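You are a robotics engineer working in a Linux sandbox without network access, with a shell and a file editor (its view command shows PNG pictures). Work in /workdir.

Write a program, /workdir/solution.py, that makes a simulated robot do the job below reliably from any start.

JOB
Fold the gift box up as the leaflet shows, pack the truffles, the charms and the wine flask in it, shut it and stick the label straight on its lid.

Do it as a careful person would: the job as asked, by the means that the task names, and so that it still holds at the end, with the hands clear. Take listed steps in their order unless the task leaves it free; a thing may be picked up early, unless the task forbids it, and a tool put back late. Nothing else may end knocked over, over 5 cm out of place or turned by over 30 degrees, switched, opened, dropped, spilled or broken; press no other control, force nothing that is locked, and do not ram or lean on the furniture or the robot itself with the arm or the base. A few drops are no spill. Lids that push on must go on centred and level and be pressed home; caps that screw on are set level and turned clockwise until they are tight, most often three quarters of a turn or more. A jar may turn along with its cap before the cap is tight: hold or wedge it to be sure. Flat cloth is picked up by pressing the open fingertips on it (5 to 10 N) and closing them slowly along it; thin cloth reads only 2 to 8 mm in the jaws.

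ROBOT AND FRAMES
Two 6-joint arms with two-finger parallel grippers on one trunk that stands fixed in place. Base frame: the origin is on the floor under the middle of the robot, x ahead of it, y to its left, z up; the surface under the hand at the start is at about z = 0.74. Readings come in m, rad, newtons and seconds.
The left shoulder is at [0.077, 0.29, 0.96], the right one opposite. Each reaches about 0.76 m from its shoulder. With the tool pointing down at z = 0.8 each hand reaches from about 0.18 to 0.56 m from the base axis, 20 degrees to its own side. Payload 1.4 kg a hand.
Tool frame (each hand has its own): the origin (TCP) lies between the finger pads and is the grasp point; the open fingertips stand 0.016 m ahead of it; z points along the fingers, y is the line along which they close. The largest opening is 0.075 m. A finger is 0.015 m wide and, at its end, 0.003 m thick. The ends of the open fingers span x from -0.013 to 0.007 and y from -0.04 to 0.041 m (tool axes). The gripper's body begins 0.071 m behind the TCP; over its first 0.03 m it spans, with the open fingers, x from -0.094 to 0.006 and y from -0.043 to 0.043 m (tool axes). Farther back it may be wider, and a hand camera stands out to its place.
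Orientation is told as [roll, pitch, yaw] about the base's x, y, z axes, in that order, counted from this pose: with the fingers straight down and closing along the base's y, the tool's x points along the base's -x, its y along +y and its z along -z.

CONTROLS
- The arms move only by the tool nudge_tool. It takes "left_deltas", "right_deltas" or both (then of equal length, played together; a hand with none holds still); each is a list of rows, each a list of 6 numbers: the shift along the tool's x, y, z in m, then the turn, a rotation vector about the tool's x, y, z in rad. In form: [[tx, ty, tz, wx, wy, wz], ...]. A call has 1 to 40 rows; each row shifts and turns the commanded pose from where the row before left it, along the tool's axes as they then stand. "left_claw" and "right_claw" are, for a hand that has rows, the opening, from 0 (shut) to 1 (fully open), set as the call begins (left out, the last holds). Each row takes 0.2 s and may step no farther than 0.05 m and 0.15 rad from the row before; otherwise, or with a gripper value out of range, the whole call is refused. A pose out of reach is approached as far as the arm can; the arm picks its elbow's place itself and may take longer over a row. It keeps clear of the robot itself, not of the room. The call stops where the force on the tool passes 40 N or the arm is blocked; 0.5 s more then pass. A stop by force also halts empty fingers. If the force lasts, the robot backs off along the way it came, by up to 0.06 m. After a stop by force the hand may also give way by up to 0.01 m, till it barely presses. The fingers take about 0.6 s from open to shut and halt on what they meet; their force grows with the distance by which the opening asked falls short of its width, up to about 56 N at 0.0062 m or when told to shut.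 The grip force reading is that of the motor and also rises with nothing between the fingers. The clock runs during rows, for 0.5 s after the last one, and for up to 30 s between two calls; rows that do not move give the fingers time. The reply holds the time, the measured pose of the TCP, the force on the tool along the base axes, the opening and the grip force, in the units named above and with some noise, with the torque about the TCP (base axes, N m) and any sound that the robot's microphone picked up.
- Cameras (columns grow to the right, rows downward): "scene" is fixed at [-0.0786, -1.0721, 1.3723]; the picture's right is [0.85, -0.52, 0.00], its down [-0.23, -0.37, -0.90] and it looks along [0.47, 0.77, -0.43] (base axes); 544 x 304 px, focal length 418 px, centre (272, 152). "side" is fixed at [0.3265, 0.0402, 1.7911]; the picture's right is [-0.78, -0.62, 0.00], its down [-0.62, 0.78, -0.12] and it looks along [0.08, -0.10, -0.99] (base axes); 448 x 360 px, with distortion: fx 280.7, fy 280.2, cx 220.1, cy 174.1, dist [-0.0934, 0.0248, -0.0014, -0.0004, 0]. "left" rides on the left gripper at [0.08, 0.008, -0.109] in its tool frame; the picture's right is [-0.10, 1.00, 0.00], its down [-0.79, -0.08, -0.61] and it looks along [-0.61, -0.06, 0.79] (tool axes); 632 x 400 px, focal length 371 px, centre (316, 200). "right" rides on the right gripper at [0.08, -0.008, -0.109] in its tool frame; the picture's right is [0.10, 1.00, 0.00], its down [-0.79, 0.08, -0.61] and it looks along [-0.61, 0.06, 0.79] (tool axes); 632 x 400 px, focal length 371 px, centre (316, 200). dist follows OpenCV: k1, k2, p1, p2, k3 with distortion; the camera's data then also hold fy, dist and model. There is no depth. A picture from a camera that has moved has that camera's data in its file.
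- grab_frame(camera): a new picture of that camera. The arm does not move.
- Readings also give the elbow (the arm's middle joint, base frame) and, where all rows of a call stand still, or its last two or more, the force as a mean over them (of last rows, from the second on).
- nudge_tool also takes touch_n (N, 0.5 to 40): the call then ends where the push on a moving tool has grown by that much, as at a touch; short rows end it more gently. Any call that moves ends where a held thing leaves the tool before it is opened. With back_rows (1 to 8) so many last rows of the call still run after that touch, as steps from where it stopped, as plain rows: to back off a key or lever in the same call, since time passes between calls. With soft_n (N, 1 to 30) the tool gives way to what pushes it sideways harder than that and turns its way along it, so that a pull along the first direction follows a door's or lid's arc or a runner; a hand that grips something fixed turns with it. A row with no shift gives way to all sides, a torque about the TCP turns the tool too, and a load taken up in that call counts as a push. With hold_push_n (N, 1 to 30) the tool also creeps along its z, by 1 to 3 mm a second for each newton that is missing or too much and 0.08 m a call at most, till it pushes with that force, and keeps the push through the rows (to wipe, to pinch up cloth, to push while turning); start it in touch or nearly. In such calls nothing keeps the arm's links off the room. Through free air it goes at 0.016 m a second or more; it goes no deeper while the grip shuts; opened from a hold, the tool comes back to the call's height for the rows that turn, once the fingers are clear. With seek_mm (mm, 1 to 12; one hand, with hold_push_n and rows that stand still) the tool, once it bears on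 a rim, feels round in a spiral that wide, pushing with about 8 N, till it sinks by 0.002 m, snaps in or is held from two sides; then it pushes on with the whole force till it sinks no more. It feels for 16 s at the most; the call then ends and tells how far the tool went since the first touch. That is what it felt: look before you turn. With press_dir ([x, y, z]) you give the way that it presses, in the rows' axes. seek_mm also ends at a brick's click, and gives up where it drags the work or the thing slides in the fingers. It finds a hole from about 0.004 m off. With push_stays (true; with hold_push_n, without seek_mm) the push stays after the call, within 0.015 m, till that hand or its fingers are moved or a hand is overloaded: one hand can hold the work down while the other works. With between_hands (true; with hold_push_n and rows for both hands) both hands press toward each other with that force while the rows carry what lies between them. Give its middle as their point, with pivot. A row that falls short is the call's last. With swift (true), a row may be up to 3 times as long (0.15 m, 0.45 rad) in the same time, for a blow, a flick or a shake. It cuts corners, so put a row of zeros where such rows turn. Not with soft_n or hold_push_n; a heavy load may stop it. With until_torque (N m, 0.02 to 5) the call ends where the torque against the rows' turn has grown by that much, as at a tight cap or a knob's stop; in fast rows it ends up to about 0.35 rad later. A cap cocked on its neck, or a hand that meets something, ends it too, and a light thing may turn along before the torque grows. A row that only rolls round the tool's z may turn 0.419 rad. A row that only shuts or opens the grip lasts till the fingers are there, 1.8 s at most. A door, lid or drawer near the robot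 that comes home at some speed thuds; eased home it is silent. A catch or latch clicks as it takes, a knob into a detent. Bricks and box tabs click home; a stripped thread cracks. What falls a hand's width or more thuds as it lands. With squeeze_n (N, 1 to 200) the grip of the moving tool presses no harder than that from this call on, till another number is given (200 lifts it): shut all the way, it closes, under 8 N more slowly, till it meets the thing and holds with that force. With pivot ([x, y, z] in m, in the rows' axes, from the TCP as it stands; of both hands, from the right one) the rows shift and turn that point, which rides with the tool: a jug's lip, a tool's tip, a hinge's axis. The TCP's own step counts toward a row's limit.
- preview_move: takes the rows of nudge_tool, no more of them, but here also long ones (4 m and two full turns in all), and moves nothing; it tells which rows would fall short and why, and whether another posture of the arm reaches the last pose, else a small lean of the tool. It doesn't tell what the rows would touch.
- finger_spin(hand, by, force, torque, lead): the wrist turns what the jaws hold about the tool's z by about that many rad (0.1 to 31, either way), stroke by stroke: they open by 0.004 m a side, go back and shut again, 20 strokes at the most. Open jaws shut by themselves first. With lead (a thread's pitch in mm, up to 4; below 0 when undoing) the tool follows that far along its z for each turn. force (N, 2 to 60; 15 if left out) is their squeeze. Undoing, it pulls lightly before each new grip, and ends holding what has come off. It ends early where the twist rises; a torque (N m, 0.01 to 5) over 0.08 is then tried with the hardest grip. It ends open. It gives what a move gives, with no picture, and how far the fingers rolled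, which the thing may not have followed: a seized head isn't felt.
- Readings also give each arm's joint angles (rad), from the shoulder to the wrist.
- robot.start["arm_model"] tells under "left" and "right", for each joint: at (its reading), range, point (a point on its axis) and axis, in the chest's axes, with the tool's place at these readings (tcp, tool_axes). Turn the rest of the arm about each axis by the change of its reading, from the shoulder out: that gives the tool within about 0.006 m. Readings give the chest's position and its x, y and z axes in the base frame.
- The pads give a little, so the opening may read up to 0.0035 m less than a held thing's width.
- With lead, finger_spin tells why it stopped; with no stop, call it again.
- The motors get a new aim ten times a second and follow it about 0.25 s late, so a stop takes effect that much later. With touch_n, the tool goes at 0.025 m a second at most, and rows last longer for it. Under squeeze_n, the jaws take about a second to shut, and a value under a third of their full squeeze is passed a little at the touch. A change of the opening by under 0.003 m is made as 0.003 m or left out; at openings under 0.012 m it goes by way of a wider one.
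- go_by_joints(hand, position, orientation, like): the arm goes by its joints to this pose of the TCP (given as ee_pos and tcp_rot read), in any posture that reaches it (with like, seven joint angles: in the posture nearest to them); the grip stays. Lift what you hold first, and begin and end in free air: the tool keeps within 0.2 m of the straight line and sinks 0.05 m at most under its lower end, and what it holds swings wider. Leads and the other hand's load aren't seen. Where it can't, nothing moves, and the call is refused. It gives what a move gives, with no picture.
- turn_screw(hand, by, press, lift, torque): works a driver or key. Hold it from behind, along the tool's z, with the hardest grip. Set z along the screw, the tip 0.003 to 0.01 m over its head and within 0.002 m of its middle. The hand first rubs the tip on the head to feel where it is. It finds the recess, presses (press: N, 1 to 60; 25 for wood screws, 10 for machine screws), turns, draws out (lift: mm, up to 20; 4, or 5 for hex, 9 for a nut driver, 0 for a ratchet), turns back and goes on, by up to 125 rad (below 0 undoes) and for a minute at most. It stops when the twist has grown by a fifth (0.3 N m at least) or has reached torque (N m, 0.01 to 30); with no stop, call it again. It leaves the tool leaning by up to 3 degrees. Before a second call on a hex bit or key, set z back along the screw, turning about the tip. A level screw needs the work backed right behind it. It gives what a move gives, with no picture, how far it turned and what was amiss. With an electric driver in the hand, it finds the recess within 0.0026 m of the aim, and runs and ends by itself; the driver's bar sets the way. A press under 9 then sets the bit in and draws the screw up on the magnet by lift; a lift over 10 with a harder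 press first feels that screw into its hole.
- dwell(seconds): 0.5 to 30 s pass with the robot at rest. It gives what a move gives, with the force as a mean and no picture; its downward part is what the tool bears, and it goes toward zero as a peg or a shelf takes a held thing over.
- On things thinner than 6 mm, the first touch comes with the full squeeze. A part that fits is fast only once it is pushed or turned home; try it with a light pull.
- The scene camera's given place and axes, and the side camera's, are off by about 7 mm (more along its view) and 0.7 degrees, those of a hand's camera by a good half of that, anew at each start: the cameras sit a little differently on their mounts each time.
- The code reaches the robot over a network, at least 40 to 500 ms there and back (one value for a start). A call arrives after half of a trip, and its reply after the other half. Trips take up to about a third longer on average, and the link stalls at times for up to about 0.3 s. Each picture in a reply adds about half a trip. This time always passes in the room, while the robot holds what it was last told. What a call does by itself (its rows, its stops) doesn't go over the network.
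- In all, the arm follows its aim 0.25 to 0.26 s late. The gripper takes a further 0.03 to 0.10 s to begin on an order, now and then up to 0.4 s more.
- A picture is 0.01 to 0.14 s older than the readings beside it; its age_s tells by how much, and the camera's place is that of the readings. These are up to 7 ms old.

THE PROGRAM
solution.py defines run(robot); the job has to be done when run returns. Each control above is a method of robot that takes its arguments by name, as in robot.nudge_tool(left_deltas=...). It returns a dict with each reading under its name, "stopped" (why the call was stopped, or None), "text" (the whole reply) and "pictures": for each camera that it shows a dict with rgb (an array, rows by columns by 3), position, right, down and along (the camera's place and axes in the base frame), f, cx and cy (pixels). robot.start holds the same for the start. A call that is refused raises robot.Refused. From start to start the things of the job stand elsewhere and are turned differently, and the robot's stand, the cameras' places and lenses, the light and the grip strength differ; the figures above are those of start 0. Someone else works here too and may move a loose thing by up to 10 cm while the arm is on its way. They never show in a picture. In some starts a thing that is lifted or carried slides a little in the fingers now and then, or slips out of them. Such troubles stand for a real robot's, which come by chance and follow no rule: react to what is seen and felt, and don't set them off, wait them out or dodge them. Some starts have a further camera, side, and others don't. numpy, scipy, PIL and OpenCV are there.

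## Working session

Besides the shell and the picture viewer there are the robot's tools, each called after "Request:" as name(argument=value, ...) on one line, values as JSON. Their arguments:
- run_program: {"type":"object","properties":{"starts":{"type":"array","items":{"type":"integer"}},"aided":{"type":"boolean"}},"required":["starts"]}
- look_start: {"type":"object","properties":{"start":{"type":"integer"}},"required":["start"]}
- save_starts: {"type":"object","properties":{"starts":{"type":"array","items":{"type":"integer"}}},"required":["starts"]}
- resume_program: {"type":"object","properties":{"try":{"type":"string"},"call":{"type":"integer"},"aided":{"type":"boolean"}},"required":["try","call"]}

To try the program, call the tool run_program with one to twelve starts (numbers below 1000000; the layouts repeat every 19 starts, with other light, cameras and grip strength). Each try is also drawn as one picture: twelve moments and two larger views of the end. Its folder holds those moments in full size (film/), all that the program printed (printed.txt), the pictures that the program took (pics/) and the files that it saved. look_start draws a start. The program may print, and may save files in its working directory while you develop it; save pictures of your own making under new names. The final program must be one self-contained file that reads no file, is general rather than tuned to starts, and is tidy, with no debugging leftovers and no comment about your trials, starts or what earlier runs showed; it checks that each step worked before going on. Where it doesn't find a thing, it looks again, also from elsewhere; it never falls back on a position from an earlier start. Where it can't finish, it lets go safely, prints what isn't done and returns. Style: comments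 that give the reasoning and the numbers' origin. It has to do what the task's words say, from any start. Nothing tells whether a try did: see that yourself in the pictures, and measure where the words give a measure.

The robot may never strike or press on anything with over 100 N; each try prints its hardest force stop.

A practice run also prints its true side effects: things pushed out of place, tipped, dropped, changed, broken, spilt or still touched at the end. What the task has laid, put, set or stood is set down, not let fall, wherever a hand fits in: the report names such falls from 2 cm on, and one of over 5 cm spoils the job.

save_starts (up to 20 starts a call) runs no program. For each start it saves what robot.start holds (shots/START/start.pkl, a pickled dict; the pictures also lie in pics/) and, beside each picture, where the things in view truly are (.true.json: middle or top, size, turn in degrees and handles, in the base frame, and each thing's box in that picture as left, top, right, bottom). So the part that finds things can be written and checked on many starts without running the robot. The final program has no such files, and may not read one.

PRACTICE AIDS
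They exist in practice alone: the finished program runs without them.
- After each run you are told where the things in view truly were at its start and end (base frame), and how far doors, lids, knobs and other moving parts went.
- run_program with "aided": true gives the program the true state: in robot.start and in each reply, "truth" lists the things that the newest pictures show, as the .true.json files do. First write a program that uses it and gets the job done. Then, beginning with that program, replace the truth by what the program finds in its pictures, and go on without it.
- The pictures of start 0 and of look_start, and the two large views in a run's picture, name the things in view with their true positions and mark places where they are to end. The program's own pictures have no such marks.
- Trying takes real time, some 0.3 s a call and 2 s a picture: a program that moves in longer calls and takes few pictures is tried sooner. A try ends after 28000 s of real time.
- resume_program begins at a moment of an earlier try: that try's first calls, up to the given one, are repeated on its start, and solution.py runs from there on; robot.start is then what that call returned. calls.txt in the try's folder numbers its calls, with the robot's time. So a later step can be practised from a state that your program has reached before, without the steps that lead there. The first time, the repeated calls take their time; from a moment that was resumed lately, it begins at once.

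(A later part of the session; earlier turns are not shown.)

Request:
run_program(starts=[282,284,285,288,290,295,297,299,300,287], aided=false)

```text
start 282: the program ran to its end; ended at 970 s after 411 calls; force stops 2, the hardest at 43 N; side effects: none; picture: runs/162_start282/film.png
truly, at the start (base frame, m): gift box middle [0.325, 0.032, 0.741], turned -86.0 degrees; truffles middle [0.368, 0.409, 0.753], turned -76.0 degrees; gift box inside top [0.329, 0.032, 0.743], turned -86.0 degrees; charms middle [0.285, 0.388, 0.753], turned -76.0 degrees; wine flask middle [0.45, 0.429, 0.755], turned 14.0 degrees; label middle [0.327, -0.348, 0.815], turned -75.0 degrees; gift box left inner wall middle [0.311, 0.238, 0.741], turned to 0.0 degrees (shut 90.0, open 0.0); gift box front wall middle [0.233, 0.026, 0.741], turned to 0.0 degrees (shut 90.0, open 0.0); gift box left wall top middle [0.314, 0.199, 0.741], turned to 0.0 degrees (shut 90.0, open 0.0); gift box right front ear middle [0.242, -0.089, 0.741], turned to -0.0 degrees (shut 90.0, open 0.0); gift box left outer wall middle [0.316, 0.161, 0.741], turned to -0.0 degrees (shut 90.0, open 0.0); gift box right outer wall middle [0.333, -0.097, 0.741], turned to -0.0 degrees (shut 90.0, open 0.0); gift box left front ear middle [0.227, 0.141, 0.741], turned to -0.0 degrees (shut 90.0, open 0.0); gift box right wall top middle [0.336, -0.136, 0.741], turned to 0.0 degrees (shut 90.0, open 0.0); gift box left back ear middle [0.407, 0.153, 0.741], turned to 0.0 degrees (shut 90.0, open 0.0); gift box back wall middle [0.417, 0.038, 0.741], turned to -0.0 degrees (shut 90.0, open 0.0)
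truly, at the end (base frame, m): gift box middle [0.37, 0.006, 0.741], turned -70.0 degrees; truffles middle [0.367, 0.012, 0.751], turned -70.0 degrees; charms middle [0.369, 0.004, 0.768], turned -71.0 degrees; label middle [0.376, -0.013, 0.812], turned -70.0 degrees; label feeder middle [0.368, -0.337, 0.777], turned -75.0 degrees; gift tray middle [0.368, 0.409, 0.746], turned -76.0 degrees; gift box left wall top middle [0.339, 0.091, 0.812], turned to 91.7 degrees (shut 90.0, open 0.0); gift box left back ear middle [0.368, 0.101, 0.775], turned to 89.5 degrees (shut 90.0, open 0.0); gift box left outer wall middle [0.338, 0.094, 0.777], turned to 89.6 degrees (shut 90.0, open 0.0); gift box left lid wing middle [0.344, 0.084, 0.784], turned to 89.9 degrees (shut 90.0, open 0.0); gift box left inner wall middle [0.341, 0.087, 0.777], turned to 87.7 degrees (shut 90.0, open 0.0); gift box left front ear middle [0.31, 0.08, 0.776], turned to 89.5 degrees (shut 90.0, open 0.0); gift box right front ear middle [0.371, -0.09, 0.776], turned to 89.5 degrees (shut 90.0, open 0.0); gift box right wall top middle [0.4, -0.079, 0.812], turned to 92.9 degrees (shut 90.0, open 0.0); gift box right outer wall middle [0.402, -0.082, 0.777], turned to 89.6 degrees (shut 90.0, open 0.0); gift box right inner wall middle [0.399, -0.075, 0.777], turned to 86.5 degrees (shut 90.0, open 0.0)
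truly, parts that move: gift box left inner wall turns from 90 (shut) to 0 (open) degrees: 0 at the start, 0 to 110.3 on the way, 87.7 at the end; gift box front wall turns from 90 (shut) to 0 (open) degrees: 0 at the start, -40.6 to 146.3 on the way, 89.4 at the end; gift box left wall top turns from 90 (shut) to 0 (open) degrees: 0 at the start, 0 to 94.3 on the way, 91.7 at the end; gift box right front ear turns from 90 (shut) to 0 (open) degrees: -0 at the start, -22.3 to 141.2 on the way, 89.5 at the end; gift box left outer wall turns from 90 (shut) to 0 (open) degrees: -0 at the start, -0.7 to 90.4 on the way, 89.6 at the end; gift box right outer wall turns from 90 (shut) to 0 (open) degrees: -0 at the start, -3.7 to 90.4 on the way, 89.6 at the end; gift box left front ear turns from 90 (shut) to 0 (open) degrees: -0 at the start, -22.3 to 146 on the way, 89.5 at the end; gift box right wall top turns from 90 (shut) to 0 (open) degrees: 0 at the start, 0 to 99.3 on the way, 92.9 at the end

start 284: the program ran to its end; ended at 972 s after 421 calls; force stops 0; side effects: none; picture: runs/162_start284/film.png
truly, at the start (base frame, m): gift box middle [0.342, -0.058, 0.741], turned -115.0 degrees; truffles middle [0.371, 0.358, 0.753], turned -83.0 degrees; gift box inside top [0.346, -0.06, 0.743], turned -115.0 degrees; charms middle [0.287, 0.347, 0.753], turned -83.0 degrees; wine flask middle [0.455, 0.369, 0.755], turned 7.0 degrees; label middle [0.316, -0.41, 0.815], turned -82.0 degrees; gift box front wall middle [0.259, -0.019, 0.741], turned to 0.0 degrees (shut 90.0, open 0.0); gift box right front ear middle [0.211, -0.123, 0.741], turned to -0.0 degrees (shut 90.0, open 0.0); gift box left inner wall middle [0.43, 0.128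, 0.741], turned to 0.0 degrees (shut 90.0, open 0.0); gift box left front ear middle [0.31, 0.085, 0.741], turned to -0.0 degrees (shut 90.0, open 0.0); gift box right outer wall middle [0.287, -0.175, 0.741], turned to -0.0 degrees (shut 90.0, open 0.0); gift tray middle [0.371, 0.358, 0.746], turned -83.0 degrees; gift box left wall top middle [0.414, 0.093, 0.741], turned to 0.0 degrees (shut 90.0, open 0.0); gift box right wall top middle [0.27, -0.21, 0.741], turned to 0.0 degrees (shut 90.0, open 0.0); gift box left outer wall middle [0.397, 0.058, 0.741], turned to -0.0 degrees (shut 90.0, open 0.0); gift box back wall middle [0.425, -0.098, 0.741], turned to -0.0 degrees (shut 90.0, open 0.0)
truly, at the end (base frame, m): gift box middle [0.37, -0.01, 0.741], turned -72.0 degrees; truffles middle [0.372, -0.004, 0.751], turned -71.0 degrees; gift box inside top [0.373, -0.009, 0.743], turned -72.0 degrees; charms middle [0.372, -0.013, 0.768], turned -71.0 degrees; wine flask middle [0.372, -0.009, 0.786], turned 18.0 degrees; label middle [0.375, -0.029, 0.812], turned -73.0 degrees; label feeder middle [0.359, -0.404, 0.777], turned -82.0 degrees; gift tray middle [0.371, 0.358, 0.746], turned -83.0 degrees; gift box right wall top middle [0.398, -0.096, 0.812], turned to 92.7 degrees (shut 90.0, open 0.0); gift box right front ear middle [0.368, -0.106, 0.776], turned to 89.5 degrees (shut 90.0, open 0.0); gift box left wall top middle [0.341, 0.076, 0.812], turned to 91.5 degrees (shut 90.0, open 0.0); gift box right outer wall middle [0.399, -0.099, 0.777], turned to 89.6 degrees (shut 90.0, open 0.0); gift box right inner wall middle [0.397, -0.092, 0.777], turned to 86.7 degrees (shut 90.0, open 0.0); gift box right lid wing middle [0.397, -0.085, 0.784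], turned to 94.3 degrees (shut 90.0, open 0.0); gift box left back ear middle [0.37, 0.085, 0.775], turned to 89.5 degrees (shut 90.0, open 0.0); gift box left outer wall middle [0.34, 0.079, 0.777], turned to 89.6 degrees (shut 90.0, open 0.0)
truly, parts that move: gift box front wall turns from 90 (shut) to 0 (open) degrees: 0 at the start, -41.7 to 148.9 on the way, 89.4 at the end; gift box right front ear turns from 90 (shut) to 0 (open) degrees: -0 at the start, -35.1 to 143.4 on the way, 89.5 at the end; gift box left inner wall turns from 90 (shut) to 0 (open) degrees: 0 at the start, 0 to 108.3 on the way, 87.9 at the end; gift box left front ear turns from 90 (shut) to 0 (open) degrees: -0 at the start, -31.7 to 145.5 on the way, 89.5 at the end; gift box right outer wall turns from 90 (shut) to 0 (open) degrees: -0 at the start, -4.1 to 90.4 on the way, 89.6 at the end; gift box left wall top turns from 90 (shut) to 0 (open) degrees: 0 at the start, 0 to 94.7 on the way, 91.5 at the end; gift box right wall top turns from 90 (shut) to 0 (open) degrees: 0 at the start, 0 to 99.2 on the way, 92.7 at the end; gift box left outer wall turns from 90 (shut) to 0 (open) degrees: -0 at the start, -0.8 to 90.4 on the way, 89.6 at the end

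start 285: the program ran to its end; ended at 1005 s after 408 calls; force stops 0; side effects: none; picture: runs/162_start285/film.png
truly, at the start (base frame, m): gift box middle [0.431, -0.088, 0.741], turned -102.0 degrees; truffles middle [0.476, 0.268, 0.753], turned -105.0 degrees; gift box inside top [0.435, -0.089, 0.743], turned -102.0 degrees; charms middle [0.394, 0.29, 0.753], turned -105.0 degrees; wine flask middle [0.558, 0.246, 0.755], turned -15.0 degrees; label middle [0.502, -0.408, 0.815], turned -110.0 degrees; gift box front wall middle [0.341, -0.069, 0.741], turned to 0.0 degrees (shut 90.0, open 0.0); gift box right front ear middle [0.319, -0.182, 0.741], turned to -0.0 degrees (shut 90.0, open 0.0); gift box right outer wall middle [0.404, -0.214, 0.741], turned to -0.0 degrees (shut 90.0, open 0.0); gift box left front ear middle [0.366, 0.044, 0.741], turned to -0.0 degrees (shut 90.0, open 0.0); gift tray middle [0.476, 0.268, 0.746], turned -105.0 degrees; gift box left inner wall middle [0.474, 0.114, 0.741], turned to 0.0 degrees (shut 90.0, open 0.0); gift box left wall top middle [0.466, 0.076, 0.741], turned to 0.0 degrees (shut 90.0, open 0.0); gift box right wall top middle [0.396, -0.252, 0.741], turned to 0.0 degrees (shut 90.0, open 0.0); gift box left outer wall middle [0.458, 0.038, 0.741], turned to -0.0 degrees (shut 90.0, open 0.0); gift box back wall middle [0.521, -0.107, 0.741], turned to -0.0 degrees (shut 90.0, open 0.0)
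truly, at the end (base frame, m): gift box middle [0.341, -0.01, 0.741], turned -75.0 degrees; truffles middle [0.339, -0.005, 0.751], turned -75.0 degrees; gift box inside top [0.345, -0.008, 0.743], turned -75.0 degrees; charms middle [0.34, -0.011, 0.768], turned -75.0 degrees; wine flask middle [0.341, -0.007, 0.786], turned 15.0 degrees; label middle [0.344, -0.025, 0.813], turned -75.0 degrees; gift tray middle [0.476, 0.268, 0.746], turned -105.0 degrees; gift box right wall top middle [0.365, -0.097, 0.812], turned to 92.9 degrees (shut 90.0, open 0.0); gift box right front ear middle [0.334, -0.105, 0.776], turned to 89.5 degrees (shut 90.0, open 0.0); gift box left wall top middle [0.317, 0.078, 0.812], turned to 91.3 degrees (shut 90.0, open 0.0); gift box right outer wall middle [0.366, -0.1, 0.777], turned to 89.6 degrees (shut 90.0, open 0.0); gift box right inner wall middle [0.364, -0.093, 0.777], turned to 86.6 degrees (shut 90.0, open 0.0); gift box left back ear middle [0.347, 0.086, 0.775], turned to 89.5 degrees (shut 90.0, open 0.0); gift box right lid wing middle [0.364, -0.087, 0.784], turned to 91.8 degrees (shut 90.0, open 0.0); gift box left outer wall middle [0.317, 0.081, 0.777], turned to 89.6 degrees (shut 90.0, open 0.0); gift box left inner wall middle [0.318, 0.074, 0.777], turned to 88.2 degrees (shut 90.0, open 0.0)
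truly, parts that move: gift box front wall turns from 90 (shut) to 0 (open) degrees: 0 at the start, -43.3 to 148 on the way, 89.4 at the end; gift box right front ear turns from 90 (shut) to 0 (open) degrees: -0 at the start, -30.7 to 143.7 on the way, 89.5 at the end; gift box right outer wall turns from 90 (shut) to 0 (open) degrees: -0 at the start, -4.1 to 90.4 on the way, 89.6 at the end; gift box left front ear turns from 90 (shut) to 0 (open) degrees: -0 at the start, -30.7 to 145.4 on the way, 89.5 at the end; gift box left inner wall turns from 90 (shut) to 0 (open) degrees: 0 at the start, 0 to 111.3 on the way, 88.2 at the end; gift box left wall top turns from 90 (shut) to 0 (open) degrees: 0 at the start, 0 to 95.1 on the way, 91.3 at the end; gift box right wall top turns from 90 (shut) to 0 (open) degrees: 0 at the start, -0.1 to 99.5 on the way, 92.9 at the end; gift box left outer wall turns from 90 (shut) to 0 (open) degrees: -0 at the start, -0.8 to 90.4 on the way, 89.6 at the end

start 288: the program ran to its end; ended at 946 s after 421 calls; force stops 0; side effects: none; picture: runs/162_start288/film.png
truly, at the start (base frame, m): gift box middle [0.29, -0.083, 0.741], turned -113.0 degrees; truffles middle [0.336, 0.305, 0.753], turned 82.0 degrees; gift box inside top [0.293, -0.084, 0.743], turned -113.0 degrees; charms middle [0.42, 0.292, 0.753], turned 82.0 degrees; wine flask middle [0.252, 0.317, 0.755], turned 172.0 degrees; label middle [0.331, -0.458, 0.815], turned -71.0 degrees; gift box back wall middle [0.375, -0.118, 0.741], turned to -0.0 degrees (shut 90.0, open 0.0); gift box left inner wall middle [0.37, 0.107, 0.741], turned to 0.0 degrees (shut 90.0, open 0.0); gift box right back ear middle [0.328, -0.224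, 0.741], turned to 0.0 degrees (shut 90.0, open 0.0); gift box right outer wall middle [0.239, -0.202, 0.741], turned to -0.0 degrees (shut 90.0, open 0.0); gift box left wall top middle [0.355, 0.072, 0.741], turned to 0.0 degrees (shut 90.0, open 0.0); gift tray middle [0.336, 0.305, 0.746], turned 82.0 degrees; gift box front wall middle [0.205, -0.047, 0.741], turned to 0.0 degrees (shut 90.0, open 0.0); gift box left outer wall middle [0.34, 0.036, 0.741], turned to -0.0 degrees (shut 90.0, open 0.0); gift box right wall top middle [0.224, -0.237, 0.741], turned to 0.0 degrees (shut 90.0, open 0.0); gift box lid middle [0.458, -0.154, 0.741], turned to -0.0 degrees (shut 90.0, open 0.0)
truly, at the end (base frame, m): gift box middle [0.362, -0.009, 0.741], turned -70.0 degrees; truffles middle [0.358, -0.004, 0.751], turned 110.0 degrees; gift box inside top [0.366, -0.008, 0.743], turned -70.0 degrees; charms middle [0.361, -0.01, 0.768], turned 110.0 degrees; wine flask middle [0.358, -0.002, 0.786], turned -161.0 degrees; label middle [0.37, -0.027, 0.812], turned -71.0 degrees; gift tray middle [0.336, 0.305, 0.746], turned 82.0 degrees; label feeder middle [0.372, -0.444, 0.777], turned -71.0 degrees; gift box right wall top middle [0.393, -0.094, 0.812], turned to 93.1 degrees (shut 90.0, open 0.0); gift box right front ear middle [0.363, -0.105, 0.776], turned to 89.5 degrees (shut 90.0, open 0.0); gift box left wall top middle [0.332, 0.076, 0.812], turned to 92.4 degrees (shut 90.0, open 0.0); gift box right outer wall middle [0.394, -0.097, 0.777], turned to 89.6 degrees (shut 90.0, open 0.0); gift box left back ear middle [0.361, 0.086, 0.775], turned to 89.5 degrees (shut 90.0, open 0.0); gift box right inner wall middle [0.391, -0.09, 0.777], turned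 to 86.3 degrees (shut 90.0, open 0.0); gift box left outer wall middle [0.331, 0.079, 0.777], turned to 89.6 degrees (shut 90.0, open 0.0); gift box left lid wing middle [0.337, 0.069, 0.784], turned to 90.0 degrees (shut 90.0, open 0.0)
truly, parts that move: gift box back wall turns from 90 (shut) to 0 (open) degrees: -0 at the start, -0.1 to 138.7 on the way, 91 at the end; gift box left inner wall turns from 90 (shut) to 0 (open) degrees: 0 at the start, 0 to 110.3 on the way, 87.1 at the end; gift box right back ear turns from 90 (shut) to 0 (open) degrees: 0 at the start, -0.4 to 143.6 on the way, 89.5 at the end; gift box right outer wall turns from 90 (shut) to 0 (open) degrees: -0 at the start, -3.9 to 90.3 on the way, 89.6 at the end; gift box left wall top turns from 90 (shut) to 0 (open) degrees: 0 at the start, 0 to 94.3 on the way, 92.4 at the end; gift box front wall turns from 90 (shut) to 0 (open) degrees: 0 at the start, -41.5 to 146.7 on the way, 89.4 at the end; gift box left outer wall turns from 90 (shut) to 0 (open) degrees: -0 at the start, -0.8 to 90.4 on the way, 89.6 at the end; gift box right wall top turns from 90 (shut) to 0 (open) degrees: 0 at the start, 0 to 99.1 on the way, 93.1 at the end

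start 290: the program ran to its end; ended at 957 s after 374 calls; force stops 2, the hardest at 56 N; side effects: gb tray was pushed out of place; gb flask was dropped, not set down; wine flask was let fall 18 cm into its place; picture: runs/162_start290/film.png
truly, at the start (base frame, m): gift box middle [0.393, -0.076, 0.741], turned -113.0 degrees; truffles middle [0.376, 0.262, 0.753], turned 86.0 degrees; gift box inside top [0.397, -0.078, 0.743], turned -113.0 degrees; charms middle [0.461, 0.255, 0.753], turned 86.0 degrees; wine flask middle [0.292, 0.268, 0.755], turned 176.0 degrees; label middle [0.369, -0.493, 0.815], turned -62.0 degrees; gift tray middle [0.376, 0.262, 0.746], turned 86.0 degrees; gift box left front ear middle [0.354, 0.065, 0.741], turned to -0.0 degrees (shut 90.0, open 0.0); gift box left inner wall middle [0.472, 0.114, 0.741], turned to 0.0 degrees (shut 90.0, open 0.0); gift box left wall top middle [0.458, 0.079, 0.741], turned to 0.0 degrees (shut 90.0, open 0.0); gift box left outer wall middle [0.443, 0.043, 0.741], turned to -0.0 degrees (shut 90.0, open 0.0); gift box right front ear middle [0.265, -0.148, 0.741], turned to -0.0 degrees (shut 90.0, open 0.0); gift box front wall middle [0.308, -0.041, 0.741], turned to 0.0 degrees (shut 90.0, open 0.0); gift box right outer wall middle [0.344, -0.195, 0.741], turned to -0.0 degrees (shut 90.0, open 0.0); gift box right wall top middle [0.329, -0.231, 0.741], turned to 0.0 degrees (shut 90.0, open 0.0); gift box right inner wall middle [0.314, -0.267, 0.741], turned to 0.0 degrees (shut 90.0, open 0.0)
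truly, at the end (base frame, m): gift box middle [0.312, 0.073, 0.798], turned -77.0 degrees; truffles middle [0.337, 0.085, 0.763], turned 103.0 degrees; gift box inside top [0.313, 0.073, 0.794], turned -77.0 degrees; charms middle [0.372, 0.088, 0.751], turned 103.0 degrees; wine flask middle [0.3, 0.193, 0.75], turned 106.0 degrees; label middle [0.369, -0.493, 0.815], turned -62.0 degrees; gift box left front ear middle [0.325, 0.168, 0.829], turned to 89.5 degrees (shut 90.0, open 0.0); gift tray middle [0.365, 0.318, 0.746], turned 97.0 degrees; gift box left outer wall middle [0.326, 0.172, 0.798], turned to 89.6 degrees (shut 90.0, open 0.0); gift box left wall top middle [0.361, 0.177, 0.798], turned to 92.9 degrees (shut 90.0, open 0.0); gift box left inner wall middle [0.327, 0.165, 0.798], turned to 86.6 degrees (shut 90.0, open 0.0); gift box left back ear middle [0.325, 0.168, 0.767], turned to 89.5 degrees (shut 90.0, open 0.0); label feeder middle [0.407, -0.473, 0.777], turned -62.0 degrees; gift box left lid wing middle [0.41, 0.207, 0.742], turned to 1.3 degrees (shut 90.0, open 0.0); gift box front wall middle [0.346, 0.081, 0.854], turned to 90.8 degrees (shut 90.0, open 0.0); gift box back wall middle [0.347, 0.081, 0.741], turned to 90.1 degrees (shut 90.0, open 0.0)
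truly, parts that move: gift box left front ear turns from 90 (shut) to 0 (open) degrees: -0 at the start, -25 to 145 on the way, 89.5 at the end; gift box left inner wall turns from 90 (shut) to 0 (open) degrees: 0 at the start, -0.1 to 112.4 on the way, 86.6 at the end; gift box left wall top turns from 90 (shut) to 0 (open) degrees: 0 at the start, -0.2 to 94.8 on the way, 92.9 at the end; gift box left outer wall turns from 90 (shut) to 0 (open) degrees: -0 at the start, -1.5 to 90.4 on the way, 89.6 at the end; gift box right front ear turns from 90 (shut) to 0 (open) degrees: -0 at the start, -25 to 145.5 on the way, 89.5 at the end; gift box front wall turns from 90 (shut) to 0 (open) degrees: 0 at the start, -42.1 to 147.3 on the way, 90.8 at the end; gift box right outer wall turns from 90 (shut) to 0 (open) degrees: -0 at the start, -4.1 to 90.4 on the way, 89.6 at the end; gift box right wall top turns from 90 (shut) to 0 (open) degrees: 0 at the start, 0 to 99.5 on the way, 93.1 at the end
Stopped (packing the wine flask: the box isn't seen). Not done: packing the goods, shutting the box, sticking the label on.

start 295: the program ran to its end; ended at 1023 s after 437 calls; force stops 0; side effects: none; picture: runs/162_start295/film.png
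truly, at the start (base frame, m): gift box middle [0.268, -0.057, 0.741], turned -101.0 degrees; truffles middle [0.369, 0.296, 0.753], turned -98.0 degrees; gift box inside top [0.272, -0.057, 0.743], turned -101.0 degrees; charms middle [0.285, 0.308, 0.753], turned -98.0 degrees; wine flask middle [0.453, 0.283, 0.755], turned -8.0 degrees; label middle [0.305, -0.456, 0.815], turned -85.0 degrees; gift box left inner wall middle [0.309, 0.146, 0.741], turned to 0.0 degrees (shut 90.0, open 0.0); gift box right back ear middle [0.335, -0.187, 0.741], turned to 0.0 degrees (shut 90.0, open 0.0); gift box back wall middle [0.359, -0.075, 0.741], turned to -0.0 degrees (shut 90.0, open 0.0); gift box left wall top middle [0.301, 0.108, 0.741], turned to 0.0 degrees (shut 90.0, open 0.0); gift box right outer wall middle [0.243, -0.183, 0.741], turned to -0.0 degrees (shut 90.0, open 0.0); gift box left outer wall middle [0.294, 0.07, 0.741], turned to -0.0 degrees (shut 90.0, open 0.0); gift box right wall top middle [0.236, -0.221, 0.741], turned to 0.0 degrees (shut 90.0, open 0.0); gift tray middle [0.369, 0.296, 0.746], turned -98.0 degrees; gift box right lid wing middle [0.426, -0.198, 0.741], turned to 0.0 degrees (shut 90.0, open 0.0); gift box left back ear middle [0.38, 0.039, 0.741], turned to 0.0 degrees (shut 90.0, open 0.0)
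truly, at the end (base frame, m): gift box middle [0.359, -0.017, 0.741], turned -69.0 degrees; truffles middle [0.36, -0.01, 0.751], turned -69.0 degrees; gift box inside top [0.363, -0.016, 0.743], turned -69.0 degrees; charms middle [0.361, -0.015, 0.768], turned -69.0 degrees; wine flask middle [0.36, -0.016, 0.786], turned 21.0 degrees; label middle [0.364, -0.035, 0.812], turned -70.0 degrees; gift tray middle [0.369, 0.296, 0.746], turned -98.0 degrees; label feeder middle [0.348, -0.453, 0.777], turned -85.0 degrees; gift box right wall top middle [0.392, -0.101, 0.812], turned to 92.8 degrees (shut 90.0, open 0.0); gift box right front ear middle [0.362, -0.112, 0.776], turned to 89.5 degrees (shut 90.0, open 0.0); gift box left wall top middle [0.327, 0.067, 0.812], turned to 92.4 degrees (shut 90.0, open 0.0); gift box right outer wall middle [0.393, -0.104, 0.777], turned to 89.6 degrees (shut 90.0, open 0.0); gift box right inner wall middle [0.39, -0.098, 0.777], turned to 86.6 degrees (shut 90.0, open 0.0); gift box left back ear middle [0.356, 0.078, 0.775], turned to 89.5 degrees (shut 90.0, open 0.0); gift box left outer wall middle [0.326, 0.07, 0.777], turned to 89.6 degrees (shut 90.0, open 0.0); gift box left inner wall middle [0.328, 0.064, 0.777], turned to 87.0 degrees (shut 90.0, open 0.0)
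truly, parts that move: gift box left inner wall turns from 90 (shut) to 0 (open) degrees: 0 at the start, 0 to 111.2 on the way, 87 at the end; gift box right back ear turns from 90 (shut) to 0 (open) degrees: 0 at the start, -0.6 to 143.2 on the way, 89.5 at the end; gift box back wall turns from 90 (shut) to 0 (open) degrees: -0 at the start, -0.1 to 138.9 on the way, 91 at the end; gift box left wall top turns from 90 (shut) to 0 (open) degrees: 0 at the start, -0.1 to 94.4 on the way, 92.4 at the end; gift box right outer wall turns from 90 (shut) to 0 (open) degrees: -0 at the start, -3.9 to 90.4 on the way, 89.6 at the end; gift box left outer wall turns from 90 (shut) to 0 (open) degrees: -0 at the start, -0.8 to 90.4 on the way, 89.6 at the end; gift box right wall top turns from 90 (shut) to 0 (open) degrees: 0 at the start, -0.1 to 99.3 on the way, 92.8 at the end; gift box right lid wing turns from 90 (shut) to 0 (open) degrees: 0 at the start, -1.4 to 159.5 on the way, 91.5 at the end

start 297: the program ran to its end; ended at 1024 s after 451 calls; force stops 0; side effects: none; picture: runs/162_start297/film.png
truly, at the start (base frame, m): gift box middle [0.28, -0.095, 0.741], turned -105.0 degrees; truffles middle [0.367, 0.269, 0.753], turned -90.0 degrees; gift box inside top [0.284, -0.096, 0.743], turned -105.0 degrees; charms middle [0.282, 0.27, 0.753], turned -90.0 degrees; wine flask middle [0.452, 0.269, 0.755], turned 0.0 degrees; label middle [0.372, -0.445, 0.815], turned -73.0 degrees; gift box front wall middle [0.191, -0.071, 0.741], turned to 0.0 degrees (shut 90.0, open 0.0); gift box back wall middle [0.369, -0.118, 0.741], turned to -0.0 degrees (shut 90.0, open 0.0); gift box left outer wall middle [0.313, 0.03, 0.741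], turned to -0.0 degrees (shut 90.0, open 0.0); gift box right outer wall middle [0.247, -0.219, 0.741], turned to -0.0 degrees (shut 90.0, open 0.0); gift box left front ear middle [0.222, 0.04, 0.741], turned to -0.0 degrees (shut 90.0, open 0.0); gift box right front ear middle [0.163, -0.183, 0.741], turned to -0.0 degrees (shut 90.0, open 0.0); door lever middle [-0.011, 0.572, 1.021], turned to -0.0 degrees (shut 0.0, open 40.0); gift box left back ear middle [0.397, -0.006, 0.741], turned to 0.0 degrees (shut 90.0, open 0.0); gift box right back ear middle [0.338, -0.229, 0.741], turned to 0.0 degrees (shut 90.0, open 0.0); gift tray middle [0.367, 0.269, 0.746], turned -90.0 degrees
truly, at the end (base frame, m): gift box middle [0.37, 0.004, 0.741], turned -71.0 degrees; truffles middle [0.37, 0.012, 0.751], turned -71.0 degrees; gift box inside top [0.373, 0.005, 0.743], turned -71.0 degrees; charms middle [0.371, 0.003, 0.768], turned -71.0 degrees; wine flask middle [0.369, 0.006, 0.786], turned 18.0 degrees; label middle [0.377, -0.016, 0.812], turned -71.0 degrees; gift tray middle [0.367, 0.272, 0.746], turned -91.0 degrees; label feeder middle [0.413, -0.432, 0.777], turned -73.0 degrees; gift box left wall top middle [0.34, 0.089, 0.812], turned to 91.6 degrees (shut 90.0, open 0.0); gift box left outer wall middle [0.339, 0.092, 0.777], turned to 89.6 degrees (shut 90.0, open 0.0); gift box left back ear middle [0.369, 0.099, 0.775], turned to 89.5 degrees (shut 90.0, open 0.0); gift box left inner wall middle [0.341, 0.086, 0.777], turned to 87.8 degrees (shut 90.0, open 0.0); gift box left lid wing middle [0.344, 0.082, 0.784], turned to 91.1 degrees (shut 90.0, open 0.0); gift box left front ear middle [0.31, 0.079, 0.776], turned to 89.5 degrees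 (shut 90.0, open 0.0); gift box right front ear middle [0.369, -0.091, 0.776], turned to 89.5 degrees (shut 90.0, open 0.0); gift box right wall top middle [0.399, -0.081, 0.812], turned to 93.0 degrees (shut 90.0, open 0.0)
truly, parts that move: gift box front wall turns from 90 (shut) to 0 (open) degrees: 0 at the start, -41.8 to 149 on the way, 89.4 at the end; gift box back wall turns from 90 (shut) to 0 (open) degrees: -0 at the start, -0.1 to 138.8 on the way, 90.9 at the end; gift box left outer wall turns from 90 (shut) to 0 (open) degrees: -0 at the start, -0.8 to 90.4 on the way, 89.6 at the end; gift box right outer wall turns from 90 (shut) to 0 (open) degrees: -0 at the start, -3.8 to 90.4 on the way, 89.6 at the end; gift box left front ear turns from 90 (shut) to 0 (open) degrees: -0 at the start, -35.2 to 148.5 on the way, 89.5 at the end; gift box right front ear turns from 90 (shut) to 0 (open) degrees: -0 at the start, -35.2 to 143.8 on the way, 89.5 at the end; door lever turns from 0 (shut) to 40 (open) degrees: -0 at the start, -0 to -0 on the way, -0 at the end; gift box left back ear turns from 90 (shut) to 0 (open) degrees: 0 at the start, 0 to 133 on the way, 89.5 at the end

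start 299: the program ran to its end; ended at 978 s after 399 calls; force stops 0; side effects: none; picture: runs/162_start299/film.png
truly, at the start (base frame, m): gift box middle [0.362, 0.0, 0.741], turned -74.0 degrees; truffles middle [0.394, 0.405, 0.753], turned -72.0 degrees; gift box inside top [0.366, 0.001, 0.743], turned -74.0 degrees; charms middle [0.313, 0.379, 0.753], turned -72.0 degrees; wine flask middle [0.475, 0.43, 0.755], turned 18.0 degrees; label middle [0.341, -0.348, 0.815], turned -60.0 degrees; label feeder middle [0.378, -0.327, 0.777], turned -60.0 degrees; gift box left inner wall middle [0.307, 0.199, 0.741], turned to 0.0 degrees (shut 90.0, open 0.0); gift box left wall top middle [0.317, 0.162, 0.741], turned to 0.0 degrees (shut 90.0, open 0.0); gift tray middle [0.394, 0.405, 0.746], turned -72.0 degrees; gift box right inner wall middle [0.417, -0.198, 0.741], turned to 0.0 degrees (shut 90.0, open 0.0); gift box left outer wall middle [0.327, 0.125, 0.741], turned to -0.0 degrees (shut 90.0, open 0.0); gift box right wall top middle [0.407, -0.161, 0.741], turned to 0.0 degrees (shut 90.0, open 0.0); gift box right front ear middle [0.306, -0.135, 0.741], turned to -0.0 degrees (shut 90.0, open 0.0); gift box left back ear middle [0.418, 0.135, 0.741], turned to 0.0 degrees (shut 90.0, open 0.0); gift box left front ear middle [0.244, 0.087, 0.741], turned to -0.0 degrees (shut 90.0, open 0.0)
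truly, at the end (base frame, m): gift box middle [0.341, -0.023, 0.741], turned -74.0 degrees; truffles middle [0.337, -0.007, 0.751], turned -75.0 degrees; gift box inside top [0.345, -0.022, 0.743], turned -74.0 degrees; charms middle [0.341, -0.023, 0.768], turned -75.0 degrees; wine flask middle [0.342, -0.022, 0.786], turned 15.0 degrees; label middle [0.342, -0.044, 0.812], turned -74.0 degrees; label feeder middle [0.378, -0.327, 0.777], turned -60.0 degrees; gift tray middle [0.394, 0.405, 0.746], turned -72.0 degrees; gift box right wall top middle [0.366, -0.11, 0.812], turned to 93.0 degrees (shut 90.0, open 0.0); gift box right front ear middle [0.336, -0.119, 0.776], turned to 89.5 degrees (shut 90.0, open 0.0); gift box right outer wall middle [0.367, -0.113, 0.777], turned to 89.6 degrees (shut 90.0, open 0.0); gift box right inner wall middle [0.365, -0.106, 0.777], turned to 86.4 degrees (shut 90.0, open 0.0); gift box right lid wing middle [0.366, -0.101, 0.784], turned to 90.0 degrees (shut 90.0, open 0.0); gift box left wall top middle [0.316, 0.064, 0.812], turned to 92.4 degrees (shut 90.0, open 0.0); gift box right back ear middle [0.396, -0.101, 0.775], turned to 89.5 degrees (shut 90.0, open 0.0); gift box left back ear middle [0.346, 0.072, 0.775], turned to 89.5 degrees (shut 90.0, open 0.0)
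truly, parts that move: gift box left inner wall turns from 90 (shut) to 0 (open) degrees: 0 at the start, 0 to 111.3 on the way, 87.1 at the end; gift box left wall top turns from 90 (shut) to 0 (open) degrees: 0 at the start, 0 to 97 on the way, 92.4 at the end; gift box right inner wall turns from 90 (shut) to 0 (open) degrees: 0 at the start, -1.2 to 107.5 on the way, 86.4 at the end; gift box left outer wall turns from 90 (shut) to 0 (open) degrees: -0 at the start, -1.2 to 90.4 on the way, 89.6 at the end; gift box right wall top turns from 90 (shut) to 0 (open) degrees: 0 at the start, -1.1 to 99.4 on the way, 93 at the end; gift box right front ear turns from 90 (shut) to 0 (open) degrees: -0 at the start, -21.7 to 140.4 on the way, 89.5 at the end; gift box left back ear turns from 90 (shut) to 0 (open) degrees: 0 at the start, 0 to 127.6 on the way, 89.5 at the end; gift box left front ear turns from 90 (shut) to 0 (open) degrees: -0 at the start, -21.7 to 148.7 on the way, 89.5 at the end

start 300: the program ran to its end; ended at 979 s after 439 calls; force stops 0; side effects: none; picture: runs/162_start300/film.png
truly, at the start (base frame, m): gift box middle [0.344, -0.159, 0.741], turned -119.0 degrees; truffles middle [0.374, 0.256, 0.753], turned -101.0 degrees; gift box inside top [0.348, -0.161, 0.743], turned -119.0 degrees; charms middle [0.291, 0.273, 0.753], turned -101.0 degrees; wine flask middle [0.458, 0.239, 0.755], turned -11.0 degrees; label middle [0.351, -0.45, 0.815], turned -103.0 degrees; gift box back wall middle [0.425, -0.204, 0.741], turned to -0.0 degrees (shut 90.0, open 0.0); gift box right back ear middle [0.368, -0.304, 0.741], turned to 0.0 degrees (shut 90.0, open 0.0); gift box right outer wall middle [0.282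, -0.272, 0.741], turned to -0.0 degrees (shut 90.0, open 0.0); gift box left front ear middle [0.321, -0.014, 0.741], turned to -0.0 degrees (shut 90.0, open 0.0); gift box front wall middle [0.264, -0.114, 0.741], turned to 0.0 degrees (shut 90.0, open 0.0); gift box right wall top middle [0.263, -0.306, 0.741], turned to 0.0 degrees (shut 90.0, open 0.0); gift box left inner wall middle [0.444, 0.021, 0.741], turned to 0.0 degrees (shut 90.0, open 0.0); gift box lid middle [0.504, -0.248, 0.741], turned to -0.0 degrees (shut 90.0, open 0.0); gift box left wall top middle [0.426, -0.012, 0.741], turned to 0.0 degrees (shut 90.0, open 0.0); gift box right front ear middle [0.209, -0.216, 0.741], turned to -0.0 degrees (shut 90.0, open 0.0)
truly, at the end (base frame, m): gift box middle [0.336, 0.008, 0.741], turned -80.0 degrees; truffles middle [0.337, 0.015, 0.751], turned -79.0 degrees; gift box inside top [0.34, 0.009, 0.743], turned -80.0 degrees; charms middle [0.337, 0.007, 0.768], turned -80.0 degrees; wine flask middle [0.336, 0.011, 0.786], turned 11.0 degrees; label middle [0.34, -0.012, 0.812], turned -81.0 degrees; gift tray middle [0.374, 0.256, 0.746], turned -101.0 degrees; label feeder middle [0.392, -0.459, 0.777], turned -103.0 degrees; gift box left wall top middle [0.32, 0.097, 0.812], turned to 91.6 degrees (shut 90.0, open 0.0); gift box left outer wall middle [0.319, 0.1, 0.777], turned to 89.6 degrees (shut 90.0, open 0.0); gift box left back ear middle [0.35, 0.102, 0.775], turned to 89.5 degrees (shut 90.0, open 0.0); gift box right wall top middle [0.352, -0.081, 0.812], turned to 93.2 degrees (shut 90.0, open 0.0); gift box left inner wall middle [0.321, 0.093, 0.777], turned to 87.8 degrees (shut 90.0, open 0.0); gift box left lid wing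 middle [0.323, 0.088, 0.784], turned to 91.4 degrees (shut 90.0, open 0.0); gift box left front ear middle [0.289, 0.091, 0.776], turned to 89.5 degrees (shut 90.0, open 0.0); gift box right front ear middle [0.321, -0.086, 0.776], turned to 89.5 degrees (shut 90.0, open 0.0)
truly, parts that move: gift box back wall turns from 90 (shut) to 0 (open) degrees: -0 at the start, -0.1 to 138.9 on the way, 91 at the end; gift box right back ear turns from 90 (shut) to 0 (open) degrees: 0 at the start, -0.5 to 143.6 on the way, 89.5 at the end; gift box right outer wall turns from 90 (shut) to 0 (open) degrees: -0 at the start, -4.1 to 90.4 on the way, 89.6 at the end; gift box left front ear turns from 90 (shut) to 0 (open) degrees: -0 at the start, -28.5 to 145.3 on the way, 89.5 at the end; gift box front wall turns from 90 (shut) to 0 (open) degrees: 0 at the start, -42.1 to 147.5 on the way, 89.4 at the end; gift box right wall top turns from 90 (shut) to 0 (open) degrees: 0 at the start, 0 to 99.4 on the way, 93.2 at the end; gift box left inner wall turns from 90 (shut) to 0 (open) degrees: 0 at the start, 0 to 109.9 on the way, 87.8 at the end; gift box lid turns from 90 (shut) to 0 (open) degrees: -0 at the start, -35.3 to 91.5 on the way, 91.4 at the end

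start 287: the program ran to its end; ended at 1009 s after 412 calls; force stops 0; side effects: none; picture: runs/162_start287/film.png
truly, at the start (base frame, m): gift box middle [0.384, 0.037, 0.741], turned -110.0 degrees; truffles middle [0.471, 0.39, 0.753], turned -82.0 degrees; gift box inside top [0.387, 0.036, 0.743], turned -110.0 degrees; charms middle [0.387, 0.378, 0.753], turned -82.0 degrees; wine flask middle [0.555, 0.403, 0.755], turned 8.0 degrees; label middle [0.399, -0.316, 0.815], turned -74.0 degrees; gift box left front ear middle [0.339, 0.177, 0.741], turned to -0.0 degrees (shut 90.0, open 0.0); label feeder middle [0.441, -0.304, 0.777], turned -74.0 degrees; gift box left wall top middle [0.442, 0.195, 0.741], turned to 0.0 degrees (shut 90.0, open 0.0); gift box left inner wall middle [0.456, 0.23, 0.741], turned to 0.0 degrees (shut 90.0, open 0.0); gift box left outer wall middle [0.429, 0.158, 0.741], turned to -0.0 degrees (shut 90.0, open 0.0); gift box front wall middle [0.298, 0.069, 0.741], turned to 0.0 degrees (shut 90.0, open 0.0); gift tray middle [0.471, 0.39, 0.746], turned -82.0 degrees; gift box right inner wall middle [0.312, -0.156, 0.741], turned to 0.0 degrees (shut 90.0, open 0.0); gift box left back ear middle [0.509, 0.114, 0.741], turned to 0.0 degrees (shut 90.0, open 0.0); gift box right wall top middle [0.325, -0.12, 0.741], turned to 0.0 degrees (shut 90.0, open 0.0)
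truly, at the end (base frame, m): gift box middle [0.332, 0.005, 0.741], turned -80.0 degrees; truffles middle [0.329, 0.016, 0.751], turned -80.0 degrees; gift box inside top [0.336, 0.006, 0.743], turned -80.0 degrees; charms middle [0.328, 0.008, 0.768], turned -81.0 degrees; wine flask middle [0.329, 0.012, 0.786], turned 9.0 degrees; label middle [0.334, -0.012, 0.812], turned -81.0 degrees; label feeder middle [0.44, -0.304, 0.777], turned -74.0 degrees; gift box left wall top middle [0.316, 0.094, 0.812], turned to 92.5 degrees (shut 90.0, open 0.0); gift tray middle [0.471, 0.39, 0.746], turned -82.0 degrees; gift box left outer wall middle [0.315, 0.097, 0.777], turned to 89.6 degrees (shut 90.0, open 0.0); gift box left back ear middle [0.346, 0.099, 0.775], turned to 89.5 degrees (shut 90.0, open 0.0); gift box right wall top middle [0.348, -0.084, 0.812], turned to 92.9 degrees (shut 90.0, open 0.0); gift box left lid wing middle [0.319, 0.086, 0.784], turned to 89.2 degrees (shut 90.0, open 0.0); gift box left inner wall middle [0.317, 0.09, 0.777], turned to 86.9 degrees (shut 90.0, open 0.0); gift box left front ear middle [0.285, 0.088, 0.776], turned to 89.5 degrees (shut 90.0, open 0.0); gift box right front ear middle [0.317, -0.089, 0.776], turned to 89.5 degrees (shut 90.0, open 0.0)
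truly, parts that move: gift box left front ear turns from 90 (shut) to 0 (open) degrees: -0 at the start, -31.8 to 147.6 on the way, 89.5 at the end; gift box left wall top turns from 90 (shut) to 0 (open) degrees: 0 at the start, -0.1 to 96.2 on the way, 92.5 at the end; gift box left inner wall turns from 90 (shut) to 0 (open) degrees: 0 at the start, 0 to 111.7 on the way, 86.9 at the end; gift box left outer wall turns from 90 (shut) to 0 (open) degrees: -0 at the start, -0.9 to 90.3 on the way, 89.6 at the end; gift box front wall turns from 90 (shut) to 0 (open) degrees: 0 at the start, -41.9 to 149.1 on the way, 89.3 at the end; gift box right inner wall turns from 90 (shut) to 0 (open) degrees: 0 at the start, -2.4 to 109.4 on the way, 86.5 at the end; gift box left back ear turns from 90 (shut) to 0 (open) degrees: 0 at the start, 0 to 123.7 on the way, 89.5 at the end; gift box right wall top turns from 90 (shut) to 0 (open) degrees: 0 at the start, -2.7 to 99.4 on the way, 92.9 at the end
```

View /workdir/runs/162_start290/film.png

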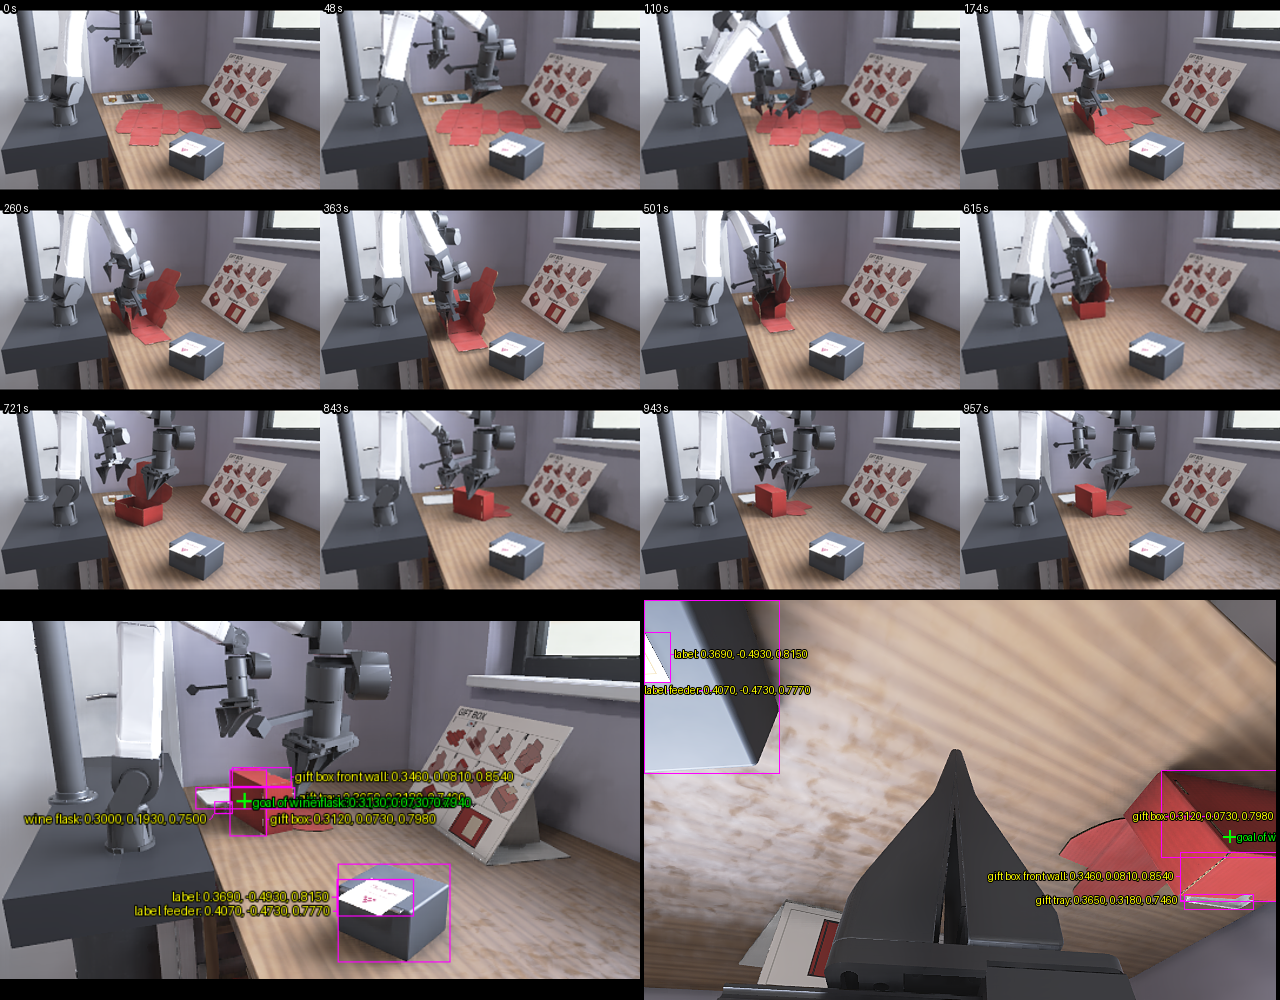

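```bash
cd /workdir; for s in 282 284 285 288 290 295 297 299 300 287; do echo "$s: $(cat runs/162_start$s/printed.txt | head -3)"; done; tail -50 runs/162_start290/calls.txt | cut -c1-220; ls runs/162_start290 runs/162_start290/pics | tail -30
```

```text
282: 
284: 
285: 
288: 
290: Stopped (packing the wine flask: the box isn't seen). Not done: packing the goods, shutting the box, sticking the label on.
295: 
297: 
299: 
300: 
287: 
325 835.7 s grab_frame
326 838.3 s nudge_tool
327 840.4 s nudge_tool
328 842.6 s nudge_tool
329 847.6 s nudge_tool
330 848.0 s grab_frame
331 849.6 s nudge_tool
332 852.0 s nudge_tool
333 857.1 s nudge_tool
334 860.0 s nudge_tool
335 864.3 s nudge_tool
336 866.7 s nudge_tool
337 869.9 s nudge_tool
338 870.3 s grab_frame
339 871.1 s grab_frame
340 874.2 s nudge_tool
341 874.7 s grab_frame
342 875.3 s grab_frame
343 880.7 s nudge_tool
344 881.1 s grab_frame
345 889.5 s nudge_tool
346 889.9 s grab_frame
347 900.6 s nudge_tool
348 901.1 s grab_frame
349 908.2 s nudge_tool
350 908.6 s grab_frame
351 911.9 s nudge_tool
352 912.3 s grab_frame
353 915.0 s nudge_tool
354 917.1 s nudge_tool
355 919.3 s nudge_tool
356 923.6 s nudge_tool
357 924.0 s grab_frame
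358 927.4 s nudge_tool
359 928.9 s nudge_tool
360 930.0 s nudge_tool
361 932.8 s nudge_tool
362 936.0 s nudge_tool
363 938.4 s nudge_tool
364 942.1 s nudge_tool
365 942.5 s grab_frame
366 943.2 s grab_frame
367 946.3 s nudge_tool
368 946.8 s grab_frame
369 947.4 s grab_frame
370 951.1 s nudge_tool
371 951.6 s grab_frame
372 952.2 s grab_frame
373 955.3 s nudge_tool
374 956.5 s nudge_tool
375_scene.json
375_scene.png
377_left.json
377_left.png
378_scene.json
378_scene.png
380_left.json
380_left.png
382_left.json
382_left.png
384_left.json
384_left.png
386_left.json
386_left.png
388_left.json
388_left.png
394_scene.json
394_scene.png
402_left.json
402_left.png
403_scene.json
403_scene.png
405_left.json
405_left.png
406_scene.json
406_scene.png
408_left.json
408_left.png
409_scene.json
409_scene.png
```

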